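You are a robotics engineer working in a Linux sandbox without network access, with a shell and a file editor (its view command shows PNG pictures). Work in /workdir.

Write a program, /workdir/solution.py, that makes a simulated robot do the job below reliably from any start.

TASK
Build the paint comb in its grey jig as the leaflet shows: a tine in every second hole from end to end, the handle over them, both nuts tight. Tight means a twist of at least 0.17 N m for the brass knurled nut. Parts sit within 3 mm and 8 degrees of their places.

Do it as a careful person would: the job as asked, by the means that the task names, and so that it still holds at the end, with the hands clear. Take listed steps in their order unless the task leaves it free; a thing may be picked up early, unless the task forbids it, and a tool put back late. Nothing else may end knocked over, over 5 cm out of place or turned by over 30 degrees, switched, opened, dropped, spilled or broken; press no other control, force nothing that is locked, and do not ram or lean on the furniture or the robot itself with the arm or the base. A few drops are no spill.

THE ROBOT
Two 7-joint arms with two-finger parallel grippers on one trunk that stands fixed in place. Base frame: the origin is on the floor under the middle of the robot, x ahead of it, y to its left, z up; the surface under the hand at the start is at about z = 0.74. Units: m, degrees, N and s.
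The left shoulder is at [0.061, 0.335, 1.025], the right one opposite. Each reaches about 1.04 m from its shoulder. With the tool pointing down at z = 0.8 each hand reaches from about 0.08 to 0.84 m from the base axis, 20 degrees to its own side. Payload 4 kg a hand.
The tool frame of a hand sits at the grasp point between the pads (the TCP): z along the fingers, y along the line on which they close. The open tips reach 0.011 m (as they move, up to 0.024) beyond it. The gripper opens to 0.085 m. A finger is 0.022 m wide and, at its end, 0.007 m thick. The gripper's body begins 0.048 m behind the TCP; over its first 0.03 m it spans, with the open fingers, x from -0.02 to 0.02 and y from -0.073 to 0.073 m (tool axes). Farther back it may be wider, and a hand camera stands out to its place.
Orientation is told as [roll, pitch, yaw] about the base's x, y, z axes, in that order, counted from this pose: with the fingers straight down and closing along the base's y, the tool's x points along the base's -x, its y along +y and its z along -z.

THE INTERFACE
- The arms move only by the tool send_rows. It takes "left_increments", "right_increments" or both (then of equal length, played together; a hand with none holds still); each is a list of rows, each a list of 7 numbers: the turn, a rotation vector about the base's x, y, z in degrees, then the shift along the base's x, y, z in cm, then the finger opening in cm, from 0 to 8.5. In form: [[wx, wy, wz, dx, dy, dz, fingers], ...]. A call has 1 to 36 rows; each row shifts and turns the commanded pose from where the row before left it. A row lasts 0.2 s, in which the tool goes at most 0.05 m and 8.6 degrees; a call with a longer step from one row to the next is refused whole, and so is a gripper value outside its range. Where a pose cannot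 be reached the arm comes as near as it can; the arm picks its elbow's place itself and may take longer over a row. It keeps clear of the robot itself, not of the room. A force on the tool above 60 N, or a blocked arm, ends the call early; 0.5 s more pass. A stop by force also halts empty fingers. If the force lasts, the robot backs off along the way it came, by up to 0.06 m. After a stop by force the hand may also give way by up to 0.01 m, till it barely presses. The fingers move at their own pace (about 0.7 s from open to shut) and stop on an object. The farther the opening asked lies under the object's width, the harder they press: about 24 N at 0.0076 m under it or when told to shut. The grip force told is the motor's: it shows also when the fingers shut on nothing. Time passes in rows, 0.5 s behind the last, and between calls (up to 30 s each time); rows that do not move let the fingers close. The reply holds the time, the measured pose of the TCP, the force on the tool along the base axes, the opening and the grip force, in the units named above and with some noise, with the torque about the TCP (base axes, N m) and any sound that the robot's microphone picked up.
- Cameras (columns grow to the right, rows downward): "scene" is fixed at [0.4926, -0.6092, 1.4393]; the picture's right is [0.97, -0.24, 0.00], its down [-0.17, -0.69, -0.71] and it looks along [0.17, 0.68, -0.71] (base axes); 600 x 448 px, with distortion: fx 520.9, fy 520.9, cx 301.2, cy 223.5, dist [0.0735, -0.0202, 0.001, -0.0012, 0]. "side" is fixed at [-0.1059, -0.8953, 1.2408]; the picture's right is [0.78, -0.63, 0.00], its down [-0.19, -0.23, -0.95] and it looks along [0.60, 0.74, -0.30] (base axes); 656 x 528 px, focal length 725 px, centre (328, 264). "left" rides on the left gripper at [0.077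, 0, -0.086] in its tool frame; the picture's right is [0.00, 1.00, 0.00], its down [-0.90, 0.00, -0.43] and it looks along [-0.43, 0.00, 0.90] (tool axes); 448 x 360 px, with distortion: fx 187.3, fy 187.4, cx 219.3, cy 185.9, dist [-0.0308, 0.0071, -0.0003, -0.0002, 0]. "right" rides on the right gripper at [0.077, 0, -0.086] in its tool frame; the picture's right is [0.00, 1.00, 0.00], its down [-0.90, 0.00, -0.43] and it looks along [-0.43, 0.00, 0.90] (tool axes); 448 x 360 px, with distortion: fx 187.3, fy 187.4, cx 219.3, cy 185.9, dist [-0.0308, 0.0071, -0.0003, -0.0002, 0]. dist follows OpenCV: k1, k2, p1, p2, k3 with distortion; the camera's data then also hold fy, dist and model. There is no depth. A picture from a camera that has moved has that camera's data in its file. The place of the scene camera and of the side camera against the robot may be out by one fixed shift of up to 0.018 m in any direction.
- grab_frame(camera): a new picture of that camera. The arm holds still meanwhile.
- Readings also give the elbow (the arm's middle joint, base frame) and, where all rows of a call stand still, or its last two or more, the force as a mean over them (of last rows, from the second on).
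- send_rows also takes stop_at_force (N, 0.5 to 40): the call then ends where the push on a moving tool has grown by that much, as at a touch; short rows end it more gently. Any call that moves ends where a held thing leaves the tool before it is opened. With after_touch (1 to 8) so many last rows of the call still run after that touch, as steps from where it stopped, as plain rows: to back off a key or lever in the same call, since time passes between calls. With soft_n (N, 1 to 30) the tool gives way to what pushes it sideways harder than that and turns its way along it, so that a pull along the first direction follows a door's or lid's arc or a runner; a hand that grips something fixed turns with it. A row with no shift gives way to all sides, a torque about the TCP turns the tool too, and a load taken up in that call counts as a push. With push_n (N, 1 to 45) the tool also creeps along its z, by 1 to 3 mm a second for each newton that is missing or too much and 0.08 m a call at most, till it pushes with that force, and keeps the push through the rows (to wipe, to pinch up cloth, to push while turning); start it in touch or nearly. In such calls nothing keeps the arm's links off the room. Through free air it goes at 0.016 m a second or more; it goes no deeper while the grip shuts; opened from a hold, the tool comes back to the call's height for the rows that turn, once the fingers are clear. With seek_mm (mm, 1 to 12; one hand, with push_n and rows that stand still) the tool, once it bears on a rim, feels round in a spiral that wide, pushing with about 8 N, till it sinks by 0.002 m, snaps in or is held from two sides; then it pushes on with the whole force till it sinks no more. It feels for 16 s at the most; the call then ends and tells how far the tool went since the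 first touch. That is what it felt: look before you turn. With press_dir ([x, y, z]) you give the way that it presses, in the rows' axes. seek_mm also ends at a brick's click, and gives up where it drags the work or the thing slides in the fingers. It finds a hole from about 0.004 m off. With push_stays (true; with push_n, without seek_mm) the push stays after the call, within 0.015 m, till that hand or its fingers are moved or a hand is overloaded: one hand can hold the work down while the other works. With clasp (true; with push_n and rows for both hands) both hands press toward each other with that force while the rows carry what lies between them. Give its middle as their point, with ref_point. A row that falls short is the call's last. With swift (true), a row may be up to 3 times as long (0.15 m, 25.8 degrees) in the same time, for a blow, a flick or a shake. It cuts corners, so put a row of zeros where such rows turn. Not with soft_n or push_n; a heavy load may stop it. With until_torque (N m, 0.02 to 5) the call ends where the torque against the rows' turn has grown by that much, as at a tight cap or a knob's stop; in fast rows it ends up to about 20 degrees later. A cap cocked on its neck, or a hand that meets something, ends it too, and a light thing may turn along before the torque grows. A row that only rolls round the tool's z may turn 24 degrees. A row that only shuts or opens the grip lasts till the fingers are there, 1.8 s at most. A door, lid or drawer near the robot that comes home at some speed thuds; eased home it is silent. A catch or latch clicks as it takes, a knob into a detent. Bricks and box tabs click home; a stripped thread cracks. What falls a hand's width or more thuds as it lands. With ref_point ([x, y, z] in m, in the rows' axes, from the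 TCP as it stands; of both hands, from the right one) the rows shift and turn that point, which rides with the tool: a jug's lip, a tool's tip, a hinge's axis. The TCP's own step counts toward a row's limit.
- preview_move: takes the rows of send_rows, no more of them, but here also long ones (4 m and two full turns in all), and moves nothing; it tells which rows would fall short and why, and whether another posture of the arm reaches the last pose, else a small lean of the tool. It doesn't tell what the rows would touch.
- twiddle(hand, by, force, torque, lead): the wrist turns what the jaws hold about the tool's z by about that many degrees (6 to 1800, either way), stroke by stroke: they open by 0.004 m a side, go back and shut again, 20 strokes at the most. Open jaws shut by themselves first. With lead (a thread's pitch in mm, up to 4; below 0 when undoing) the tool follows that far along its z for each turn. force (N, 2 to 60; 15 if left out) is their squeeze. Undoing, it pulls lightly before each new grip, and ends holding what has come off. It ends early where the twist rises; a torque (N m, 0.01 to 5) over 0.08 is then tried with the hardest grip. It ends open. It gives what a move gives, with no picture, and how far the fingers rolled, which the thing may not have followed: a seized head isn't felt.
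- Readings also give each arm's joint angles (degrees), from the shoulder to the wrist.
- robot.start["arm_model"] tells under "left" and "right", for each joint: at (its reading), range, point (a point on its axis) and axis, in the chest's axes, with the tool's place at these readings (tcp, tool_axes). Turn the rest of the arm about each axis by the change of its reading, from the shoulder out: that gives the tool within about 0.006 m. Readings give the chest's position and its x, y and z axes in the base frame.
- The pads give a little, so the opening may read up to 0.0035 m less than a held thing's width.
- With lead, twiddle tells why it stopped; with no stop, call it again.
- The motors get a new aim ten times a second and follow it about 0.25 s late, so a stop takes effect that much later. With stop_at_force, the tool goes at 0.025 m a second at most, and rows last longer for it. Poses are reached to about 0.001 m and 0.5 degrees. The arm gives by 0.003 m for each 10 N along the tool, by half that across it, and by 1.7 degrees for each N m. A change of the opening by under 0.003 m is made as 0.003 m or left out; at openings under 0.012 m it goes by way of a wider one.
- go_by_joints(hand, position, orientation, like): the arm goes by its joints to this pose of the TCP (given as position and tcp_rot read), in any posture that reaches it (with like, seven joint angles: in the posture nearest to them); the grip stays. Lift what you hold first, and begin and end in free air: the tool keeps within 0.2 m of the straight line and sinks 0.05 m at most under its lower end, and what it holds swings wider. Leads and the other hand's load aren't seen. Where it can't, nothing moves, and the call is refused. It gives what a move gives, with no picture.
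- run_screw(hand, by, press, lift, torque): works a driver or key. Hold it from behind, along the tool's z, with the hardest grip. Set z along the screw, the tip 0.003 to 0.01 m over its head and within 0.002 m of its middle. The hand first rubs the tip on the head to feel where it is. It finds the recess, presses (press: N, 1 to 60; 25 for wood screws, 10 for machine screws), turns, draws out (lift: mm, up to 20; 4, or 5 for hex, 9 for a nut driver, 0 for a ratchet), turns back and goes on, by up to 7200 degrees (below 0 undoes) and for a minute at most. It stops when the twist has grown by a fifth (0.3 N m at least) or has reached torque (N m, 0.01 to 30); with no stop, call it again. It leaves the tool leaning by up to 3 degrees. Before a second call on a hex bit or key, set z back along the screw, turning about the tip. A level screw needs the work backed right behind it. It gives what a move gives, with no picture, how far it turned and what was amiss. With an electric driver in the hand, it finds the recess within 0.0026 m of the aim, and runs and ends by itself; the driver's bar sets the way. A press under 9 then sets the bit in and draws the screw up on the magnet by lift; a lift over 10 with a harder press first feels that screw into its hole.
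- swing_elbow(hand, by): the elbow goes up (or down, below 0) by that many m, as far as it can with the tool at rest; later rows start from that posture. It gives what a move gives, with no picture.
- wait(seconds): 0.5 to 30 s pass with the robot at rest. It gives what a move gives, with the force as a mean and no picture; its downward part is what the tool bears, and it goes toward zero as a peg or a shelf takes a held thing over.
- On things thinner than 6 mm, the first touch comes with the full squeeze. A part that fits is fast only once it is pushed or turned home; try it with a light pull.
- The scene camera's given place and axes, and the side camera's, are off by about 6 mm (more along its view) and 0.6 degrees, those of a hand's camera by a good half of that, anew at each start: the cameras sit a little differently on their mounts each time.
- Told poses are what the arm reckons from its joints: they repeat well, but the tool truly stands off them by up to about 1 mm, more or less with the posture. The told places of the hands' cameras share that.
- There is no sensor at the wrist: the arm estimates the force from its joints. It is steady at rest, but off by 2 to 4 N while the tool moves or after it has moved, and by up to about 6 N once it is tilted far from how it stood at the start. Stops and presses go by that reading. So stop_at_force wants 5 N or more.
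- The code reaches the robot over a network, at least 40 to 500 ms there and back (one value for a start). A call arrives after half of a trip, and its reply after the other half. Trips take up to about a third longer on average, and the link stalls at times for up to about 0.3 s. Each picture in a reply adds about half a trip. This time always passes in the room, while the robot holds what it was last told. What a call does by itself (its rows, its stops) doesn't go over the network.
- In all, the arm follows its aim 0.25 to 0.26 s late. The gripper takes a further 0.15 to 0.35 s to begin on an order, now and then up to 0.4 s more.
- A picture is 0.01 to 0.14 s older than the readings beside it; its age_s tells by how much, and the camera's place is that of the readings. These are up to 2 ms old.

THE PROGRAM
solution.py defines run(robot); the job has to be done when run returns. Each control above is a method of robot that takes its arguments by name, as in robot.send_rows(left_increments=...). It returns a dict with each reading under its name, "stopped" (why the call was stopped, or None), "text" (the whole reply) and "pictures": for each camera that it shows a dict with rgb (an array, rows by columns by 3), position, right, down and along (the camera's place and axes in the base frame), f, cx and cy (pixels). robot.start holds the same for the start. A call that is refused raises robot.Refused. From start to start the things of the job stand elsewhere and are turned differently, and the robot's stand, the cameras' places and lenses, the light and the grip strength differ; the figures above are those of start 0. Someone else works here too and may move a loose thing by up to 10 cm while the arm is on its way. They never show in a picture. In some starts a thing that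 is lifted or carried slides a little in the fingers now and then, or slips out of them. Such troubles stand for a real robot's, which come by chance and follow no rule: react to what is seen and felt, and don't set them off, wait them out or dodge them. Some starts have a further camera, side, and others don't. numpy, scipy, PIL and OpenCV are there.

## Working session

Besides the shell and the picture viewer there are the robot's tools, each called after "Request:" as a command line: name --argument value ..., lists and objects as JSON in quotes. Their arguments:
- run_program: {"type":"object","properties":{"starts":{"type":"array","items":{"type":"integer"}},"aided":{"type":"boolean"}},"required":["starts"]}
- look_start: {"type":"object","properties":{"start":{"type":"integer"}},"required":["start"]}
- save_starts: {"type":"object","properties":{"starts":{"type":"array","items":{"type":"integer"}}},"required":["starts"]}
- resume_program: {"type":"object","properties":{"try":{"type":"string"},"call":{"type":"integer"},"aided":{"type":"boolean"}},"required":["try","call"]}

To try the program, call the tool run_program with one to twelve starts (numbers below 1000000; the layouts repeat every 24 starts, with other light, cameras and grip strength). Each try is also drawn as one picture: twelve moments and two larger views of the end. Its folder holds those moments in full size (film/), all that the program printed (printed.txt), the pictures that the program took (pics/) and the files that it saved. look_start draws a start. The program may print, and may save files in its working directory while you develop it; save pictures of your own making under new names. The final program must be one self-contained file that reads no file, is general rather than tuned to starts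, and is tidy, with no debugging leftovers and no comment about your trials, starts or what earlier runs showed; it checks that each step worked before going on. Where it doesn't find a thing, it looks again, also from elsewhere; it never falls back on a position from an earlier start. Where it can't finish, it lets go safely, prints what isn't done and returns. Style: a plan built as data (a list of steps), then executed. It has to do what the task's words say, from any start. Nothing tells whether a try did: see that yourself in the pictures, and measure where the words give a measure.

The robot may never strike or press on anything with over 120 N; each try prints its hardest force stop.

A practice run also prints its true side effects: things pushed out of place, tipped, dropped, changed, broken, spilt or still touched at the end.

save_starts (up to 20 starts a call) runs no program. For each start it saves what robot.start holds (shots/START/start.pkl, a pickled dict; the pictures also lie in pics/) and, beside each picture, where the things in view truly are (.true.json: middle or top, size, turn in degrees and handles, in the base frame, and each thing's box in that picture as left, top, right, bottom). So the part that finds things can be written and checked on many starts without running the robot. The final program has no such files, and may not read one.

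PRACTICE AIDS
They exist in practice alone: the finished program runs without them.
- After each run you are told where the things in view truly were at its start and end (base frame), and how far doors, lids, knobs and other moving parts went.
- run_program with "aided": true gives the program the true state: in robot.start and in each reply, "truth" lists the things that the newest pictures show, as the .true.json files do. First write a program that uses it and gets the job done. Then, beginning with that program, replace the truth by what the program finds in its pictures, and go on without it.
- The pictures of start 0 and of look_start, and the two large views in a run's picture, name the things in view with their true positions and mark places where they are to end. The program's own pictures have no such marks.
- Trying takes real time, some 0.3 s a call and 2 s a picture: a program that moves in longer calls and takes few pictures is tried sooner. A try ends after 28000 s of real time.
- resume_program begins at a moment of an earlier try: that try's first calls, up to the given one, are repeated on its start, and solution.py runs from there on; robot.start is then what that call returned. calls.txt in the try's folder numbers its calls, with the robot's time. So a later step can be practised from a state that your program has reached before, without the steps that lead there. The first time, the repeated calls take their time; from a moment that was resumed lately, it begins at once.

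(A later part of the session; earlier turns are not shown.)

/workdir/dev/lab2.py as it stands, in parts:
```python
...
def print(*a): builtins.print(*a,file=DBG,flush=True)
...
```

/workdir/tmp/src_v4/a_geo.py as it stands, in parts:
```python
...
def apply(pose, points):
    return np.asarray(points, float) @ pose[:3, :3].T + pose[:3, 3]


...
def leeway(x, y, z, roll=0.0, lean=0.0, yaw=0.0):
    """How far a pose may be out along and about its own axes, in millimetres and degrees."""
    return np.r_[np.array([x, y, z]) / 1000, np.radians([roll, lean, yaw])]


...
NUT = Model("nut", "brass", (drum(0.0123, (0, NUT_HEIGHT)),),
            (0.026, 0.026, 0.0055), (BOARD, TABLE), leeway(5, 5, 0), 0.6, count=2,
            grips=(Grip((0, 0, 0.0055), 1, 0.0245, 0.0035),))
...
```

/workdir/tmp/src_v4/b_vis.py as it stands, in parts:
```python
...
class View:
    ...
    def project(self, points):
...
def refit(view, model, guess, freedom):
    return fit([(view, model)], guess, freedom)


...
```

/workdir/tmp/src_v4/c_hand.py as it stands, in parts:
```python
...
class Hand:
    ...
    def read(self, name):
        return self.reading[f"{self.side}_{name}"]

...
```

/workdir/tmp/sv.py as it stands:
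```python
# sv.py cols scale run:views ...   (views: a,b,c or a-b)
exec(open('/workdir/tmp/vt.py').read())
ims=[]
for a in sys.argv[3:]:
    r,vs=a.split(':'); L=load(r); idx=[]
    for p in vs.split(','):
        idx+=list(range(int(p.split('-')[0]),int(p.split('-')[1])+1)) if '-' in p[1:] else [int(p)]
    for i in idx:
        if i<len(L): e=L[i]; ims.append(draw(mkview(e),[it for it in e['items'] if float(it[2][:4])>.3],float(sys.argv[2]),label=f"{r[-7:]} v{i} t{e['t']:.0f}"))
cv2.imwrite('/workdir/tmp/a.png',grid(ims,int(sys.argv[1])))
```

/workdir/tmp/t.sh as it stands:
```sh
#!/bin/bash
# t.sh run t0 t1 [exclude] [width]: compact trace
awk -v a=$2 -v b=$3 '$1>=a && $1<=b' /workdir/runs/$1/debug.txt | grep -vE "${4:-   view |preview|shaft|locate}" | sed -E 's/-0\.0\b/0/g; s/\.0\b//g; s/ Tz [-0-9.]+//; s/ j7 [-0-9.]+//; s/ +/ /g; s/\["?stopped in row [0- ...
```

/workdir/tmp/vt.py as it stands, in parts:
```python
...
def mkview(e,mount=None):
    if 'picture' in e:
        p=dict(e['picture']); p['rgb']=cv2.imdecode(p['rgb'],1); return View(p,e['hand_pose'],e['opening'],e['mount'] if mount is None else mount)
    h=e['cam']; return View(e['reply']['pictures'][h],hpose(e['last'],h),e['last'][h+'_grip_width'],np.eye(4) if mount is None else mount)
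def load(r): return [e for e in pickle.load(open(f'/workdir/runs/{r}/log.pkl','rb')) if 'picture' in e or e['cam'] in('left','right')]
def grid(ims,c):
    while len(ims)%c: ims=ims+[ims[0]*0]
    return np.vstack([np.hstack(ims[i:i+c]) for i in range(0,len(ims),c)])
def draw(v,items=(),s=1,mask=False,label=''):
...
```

```bash
cd /workdir && grep -E "STEP 1[0-3]|SETBACK|sits nut|stock nut|plan nut|rest |sunk nut|stud " runs/065_start1691/debug.txt | awk '$1>330' | sed -E 's/-0\.0\b/0/g; s/\.0\b//g; s/ +/ /g' | cut -c1-170; echo; grep -E "sits nut|stock nut|sunk nut|SETBACK" runs/065_start1688/debug.txt | cut -c1-170
```

```text
 330.4 #194 stock nut [(702.3 -94.5 740|0 0 0), (611.1 -211 760.7|-44.3 82.6 179.9)] vague
 350 #203 stock nut [(702.3 -94.5 740|0 0 0), (616.5 -221.1 760|0 0 180)] 
 350 #203 plan nut (702.3 -94.5 740|0 0 0) 41.9 (right, (702.3 -97.7 768.8|-90 -25 0), (0, 0, 0.0055))
 369.2 #214 stud (678.3 193.1 827|-89.9 0 0) 1 (2.3 1 0|0 0 0)
 373.3 #216 sunk nut 0.5
 386.7 #225 sits nut (-0.5 -1.9 0|0 0 0) 0.01
 386.7 #225 SETBACK set the first nut on its stud the nut is not seen in its seat 
 405.4 #234 stock nut [(794.9 244 740|0 0 0), (616.5 -221.1 760|0 0 180)] 
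 405.4 #234 plan nut (794.9 244 740|0 0 0) 16.9 (left, (793.4 246.7 767.9|120 -10 0), (0, 0, 0.0055))
 424.3 #245 stud (676.5 195.1 827|-90 0 0) 1 (-0.4 0 0|0 0 0)
 429.4 #248 sunk nut 3.6
 434.6 #252 sunk nut 2.9
 440.1 #256 sunk nut 3.6
 444 #259 sunk nut 3.4
 449.9 #263 sunk nut 3.5
 455.7 #267 sunk nut 3.6
 460.9 #271 sunk nut -1.3
 474.4 #280 sits nut (-0.7 -0.6 0.1|0 0 0) 0.81
 474.4 #280 STEP 11 tighten the first nut
 633.3 #342 sits nut (-0.4 -0.2 0.2|0 0 0) 0.87
 633.3 #342 STEP 12 set the second nut on its stud
 637 #348 plan nut (616.5 -221.1 760|0 0 180) relay 154.4 (right, (614.4 -228.7 776.8|-105 -40 0), (0, 0, 0.0055))
 661.2 #358 rest (403.9 95.1 754.1|-45 -85 180) (414.5 84.5 764.1|135 45.1 0)
 667.9 #362 SETBACK set the second nut on its stud the nut was laid down for a better grip 
 687.5 #372 stock nut [(402.5 93.2 753|153.8 89.7 160.1)] 
 692.3 #375 plan nut (402.5 93.2 753|153.8 89.7 160.1) relay 58.2 (left, (397.5 98.4 775.9|133.9 -15 0), (0, 0, 0.0055))
 708.9 #384 rest (401.9 97.1 746.9|135 -30 0) (412.3 86.7 764.1|135 45.3 0)
 716.4 #389 SETBACK set the second nut on its stud the nut was laid down for a better grip 
 723.4 #398 stock nut [(401.8 95.9 740|0 0 0)] 
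 723.4 #398 plan nut (401.8 95.9 740|0 0 0) 7.7 (left, (400 96.4 767.3|165 -5 0), (0, 0, 0.0055))
 737.3 #407 stud (677.6 5.9 827|-89.5 0 0) 0.93 (-0.8 0 0|0 0 0)
 741.4 #409 sunk nut -0.9
 755.2 #418 sits nut (-0.5 0.8 -5.6|0 0 0) 0.77
 755.2 #418 SETBACK set the second nut on its stud the nut is not seen in its seat 
 767.7 #426 stock nut [(678.6 5.8 827.1|0 0 0)] 
 774.5 #437 plan nut (678.6 5.8 838.1|0 0 180) relay 145.2 (left, (671 7.9 854.8|165 -40 0), (0, 0, 0.0055))
 793.4 #446 rest (403.9 95.4 754.4|-45 -85 180) (415.2 84.1 764|135 45.2 0)
 799.6 #450 SETBACK set the second nut on its stud the nut was laid down for a better grip 
 806.2 #459 stock nut [(408.7 108.1 756.5|0 0 180)] 
 813.6 #463 plan nut (408.7 108.1 756.5|0 0 180) relay 152 (left, (410.4 107.6 773.9|165 15 0), (0, 0, 0.0055))
 829.9 #472 rest (400 34.8 755.4|-90 85 180) (400 52.4 758.2|90 -70 0)
 836.6 #476 SETBACK set the second nut on its stud the nut was laid down for a better grip 
 853.7 #485 stock nut [(407.7 32.6 751|0 0 180)] 
 858 #486 plan nut (407.7 32.6 751|0 0 180) relay 152.2 (left, (409.4 32.1 768.4|165 15 0), (0, 0, 0.0055))
 878.4 #496 rest (400 34.8 754.4|-90 85 180) (400 51.2 758.1|90 -70.4 0)
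 886.3 #501 SETBACK set the second nut on its stud the nut was laid down for a better grip 
 920.7 #512 stock nut [(399.3 35.7 752.8|67.6 89.6 24.2)] 
 920.7 #516 plan nut (399.3 35.7 752.8|67.6 89.6 24.2) relay 63.3 (left, (399.5 30.2 773.8|91.9 0 0), (0, 0, 0.0055))
 941.9 #525 rest (401.9 31.3 746.6|45 30 0) (412.9 42.2 761.2|45 -59.5 0)
 948.2 #529 SETBACK set the second nut on its stud the nut was laid down for a better grip 
 964.3 #538 stock nut [(400.2 29.2 740|0 0 0)] 
 964.3 #538 plan nut (400.2 29.2 740|0 0 0) 7.8 (left, (398.4 29.7 767.3|165 -5 0), (0, 0, 0.0055))
 984.1 #550 stud (677.6 5.6 827|-90.1 0 0) 0.93 (-0.6 0.3 0|0 0 0)
 988.2 #552 sunk nut -1.5
1001.8 #561 sits nut (-0.5 0.6 0.1|0 0 0) 0.9
1001.8 #561 STEP 13 tighten the second nut
1172.6 #627 sits nut (-0.5 0.2 0.2|0 0 0) 0.77

  16.8 #11 stock nut [(616.8 -145.5 749.0|0.0 0.0 0.0), (729.1 -141.9 749.0|0.0 0.0 0.0)] 
 319.8 #212 sunk nut 3.5
 325.6 #216 sunk nut 3.3
 330.8 #220 sunk nut -0.8
 343.5 #229 sits nut (0.6 0.4 0.5|-0.0 0.0 0.0) 0.86
 497.3 #295 sits nut (0.2 0.0 0.5|-0.0 0.0 0.0) 0.86
 523.2 #309 sunk nut 0.3
 542.0 #322 sits nut (1.3 -0.5 0.9|0.0 0.0 0.0) 0.24
 542.0 #322 SETBACK set the second nut on its stud the nut is not seen in its seat 
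 560.2 #331 stock nut [(771.1 194.1 833.0|0.0 0.0 0.0)] 
 850.5 #474 sits nut (2.3 0.5 0.5|0.0 0.0 0.0) 0.79
```

```bash
cd /workdir && python - <<'E'
import sys
exec(open('/workdir/tmp/vt.py').read())
ims=[]
for r,t0,t1 in (('065_start1688',524,543),('049_start15',0,0)):
    L=load(r)
    if not t1:
        import re
        t1=[float(l.split()[0]) for l in open(f'runs/{r}/debug.txt') if 'sits nut' in l and l.strip().endswith('0.52')][0]+0.1; t0=t1-14
    idx=[i for i,e in enumerate(L) if t0<e['t']<=t1 and any(it[0]=='nut' for it in e['items'])][-3:]
    for i in idx:
        e=L[i]; v=mkview(e); P=[it[1] for it in e['items'] if it[0]=='nut'][-1]
        c=np.round(v.project(apply(P,NUT.middle))).astype(int); h=30; s=5
        a=draw(v,[(NUT,P)],s); b=cv2.resize((np.dstack([v.tints['brass']*v.open]*3)*255).astype(np.uint8),None,fx=s,fy=s,interpolation=cv2.INTER_NEAREST)
        for im in (a,b):
            im=cv2.copyMakeBorder(im,h*s,h*s,h*s,h*s,0); ims.append(im[c[1]*s:(c[1]+2*h)*s,c[0]*s:(c[0]+2*h)*s])
        print(r,i,refit(v,NUT,P,leeway(1,1,1))[1])
cv2.imwrite('tmp/a.png',grid(ims,6))
E
```

```text
065_start1688 75 0.2890625
065_start1688 76 0.0
065_start1688 77 0.0
049_start15 119 0.80338266384778
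049_start15 120 0.956018518518519
049_start15 121 0.4976973684210525Traceback (most recent call last):
  File "<stdin>", line 17, in <module>
  File "<string>", line 16, in grid
    return _nx.concatenate(arrs, 0, dtype=dtype, casting=casting)
           ~~~~~~~~~~~~~~~^^^^^^^^^^^^^^^^^^^^^^^^^^^^^^^^^^^^^^^
ValueError: all the input array dimensions except for the concatenation axis must match exactly, but along dimension 1, the array at index 0 has size 1220 and the array at index 1 has size 1800
```

View /workdir/tmp/a.png

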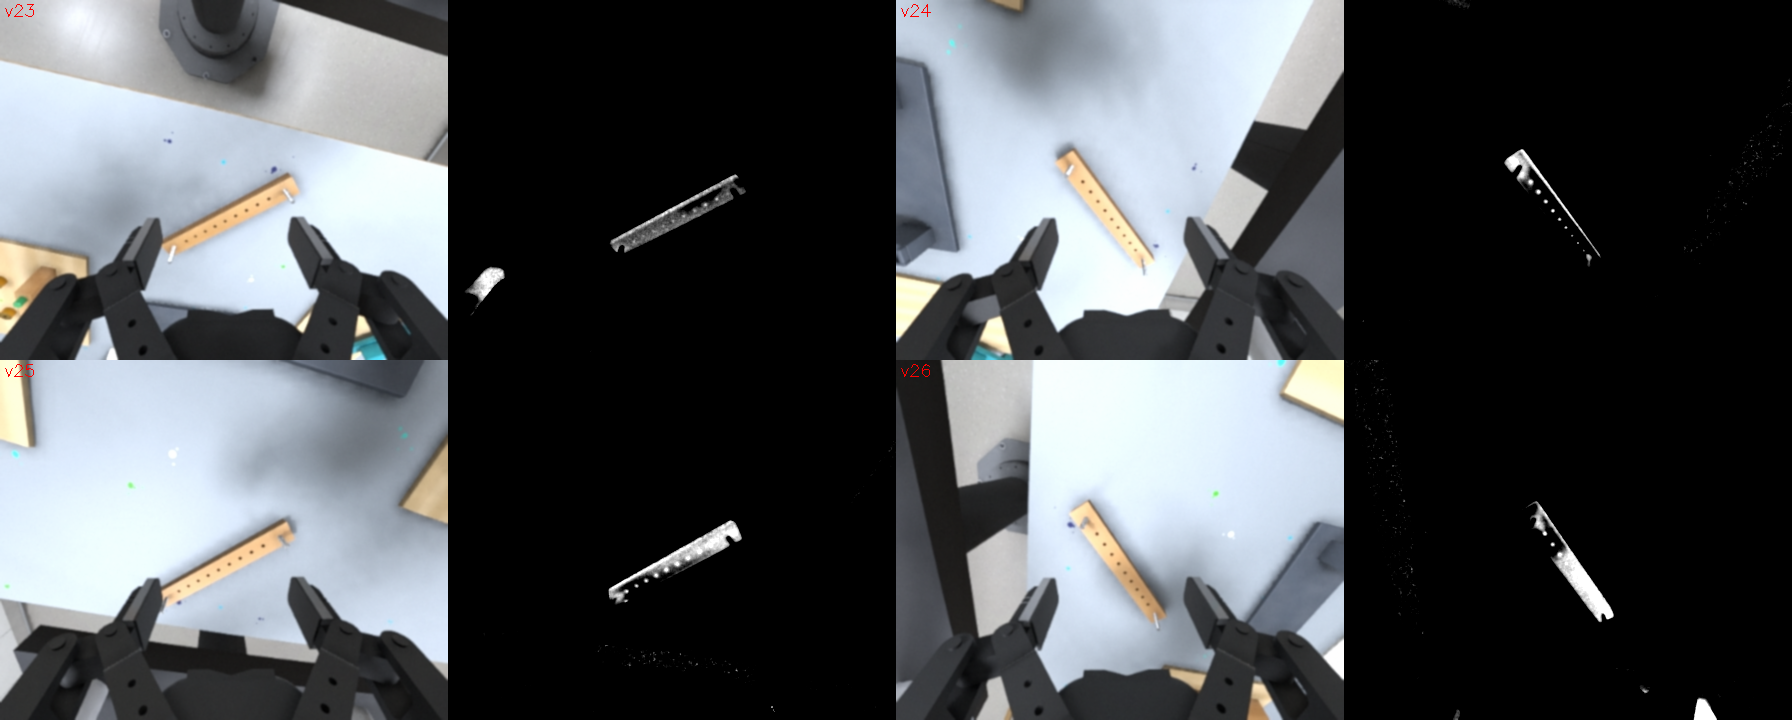

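```bash
cd /workdir && python tmp/sv.py 3 1.2 065_start1688:75-77 049_start15:119-121; bash tmp/t.sh 065_start1688 523 543 | cut -c1-130
```

```text
 523.2 #309 r 7 (765.1 190.1 863.2|-143.6 -34.8 0.3) e[0.1 0.1 0.2 -0.1 0.2 0.3] F [-1 0 -0] w 0.0247 34.8 6 
 523.2 #309 sunk nut 0.3
 524.1 #310 r 1 (764.7 190.1 863.8|-143.6 -34.8 0.3) e[-0.3 0.1 -0.2 -0.1 0.2 -0.2] F [-1 0 -0] w 0.0247 35.1 
 525.4 #311 r 1 (764.8 190.2 864.3|-143.6 -34.8 0.3) e[-0.2 0.2 0.3 -0.1 0.2 -0.2] F [-1 0 -0] w 0.0328 0 
 526.4 #312 r 2 (764.6 190.4 894.1|-143.5 -34.8 0.3) e[-0.4 0.4 0.1 0 0.2 -0.2] F [-0 1 -1] w 0.0328 0 
 527.6 #313 r 3 (769.9 192.8 900|-143.4 -35.1 -0.2) e[-0.1 -0.2 0 0.1 -0.1 -0.2] F [-0.64, 2, -0.06] w 0.0328 0 
 531.2 #315 r 13 (617.4 54.2 950.2|-68.5 0 -0.7) e[0.4 0.2 0.2 0 0 -0.7] F [-0 1 -0] w 0.0328 0.2 
 531.2 #316 work (682.8 160.6 792|21.2 0 0) 0.76 0.67 (4 0.3 0|1.2 0 0)
 531.2 #316 work (683.1 160.7 792|21.1 0 0) 0.92 0.92 (1.6 1.3 0|-0.3 0 0)
 531.2 #316 work (683 160.6 792|21.1 0 0) 0.94 1 (0.2 0 0|-0.1 0 0)
 534 #317 r 4 (617.6 80.3 899.6|-68.6 0 -0.7) e[0.6 0.3 -0.4 -0.1 0 -0.7] F [-1 2 -0] w 0.0328 0 
 534 #318 work (683.1 160.2 792|21.4 0 0) 0.88 0.91 (-0.1 -0.4 0|0.3 0 0)
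 536.3 #319 r 7 (594.9 112.3 890|-98.4 0 -0.3) e[-0.1 0.3 0 0.1 0 -0.3] F [-0 1 -1] w 0.0848 0 
 542 #321 r 24 (645.7 45.7 889.4|81.6 0 -0.3) e[0.7 0.7 -0.6 0.1 0 -0.3] F [-0 1 -0] w 0.0848 0 
 542 #322 sits nut (1.3 -0.5 0.9|0 0 0) 0.24
 542 #322 SETBACK set the second nut on its stud the nut is not seen in its seat 
```

View /workdir/tmp/a.png

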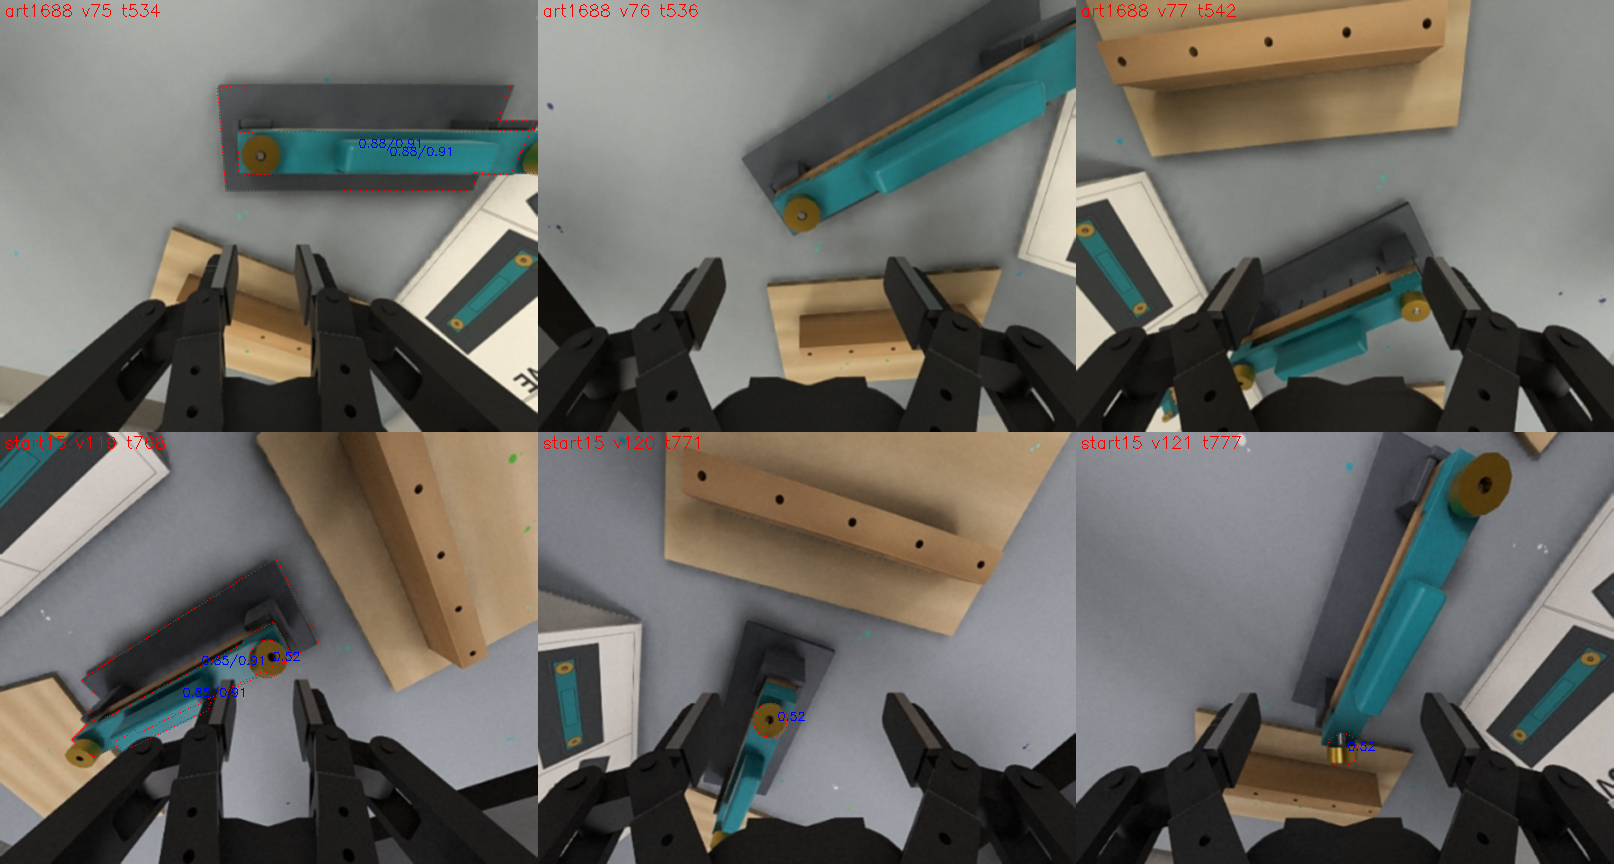

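```bash
cd /workdir; wc -l src/*.py; ls; cat build.py; cat tmp/ed.py
```

```text
  280 src/a_geo.py
  484 src/b_vis.py
  274 src/c_hand.py
  148 src/d_plan.py
  692 src/e_job.py
 1878 total
build.py
dev
pics
runs
shots
solution.py
src
start0
tmp
"""build.py final | dev [stop=N] [resume=RUN:STEP]"""
import sys,pickle,glob
src=''.join(open(f).read() for f in sorted(glob.glob('/workdir/src/[a-z]_*.py')))
opt=dict(a.split('=') for a in sys.argv[2:])
if sys.argv[1]=='final':
    out=''.join(l for l in src.splitlines(True) if '#DBG' not in l)
else:
    res=None
    if 'resume' in opt:
        r,k=opt['resume'].split(':'); res=pickle.load(open(f'/workdir/runs/{r}/ckpt.pkl','rb'))[int(k)]; print('resume at call',res[1])
    out=src+open('/workdir/dev/dbg.py').read()+f"RESUME={res!r}\nSTOP_AT={opt.get('stop',99)}\n"+(open(opt['extra']).read() if 'extra' in opt else '')
open('/workdir/solution.py','w').write(out); compile(out,'solution.py','exec'); print(len(out.splitlines()),'lines')
def sub(f,a,b):
    f='/workdir/src/'+{'a':'a_geo','b':'b_vis','c':'c_hand','d':'d_plan','e':'e_job'}.get(f,f)+'.py'
    s=open(f).read(); assert s.count(a)==1,(f,a,s.count(a)); open(f,'w').write(s.replace(a,b))
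```

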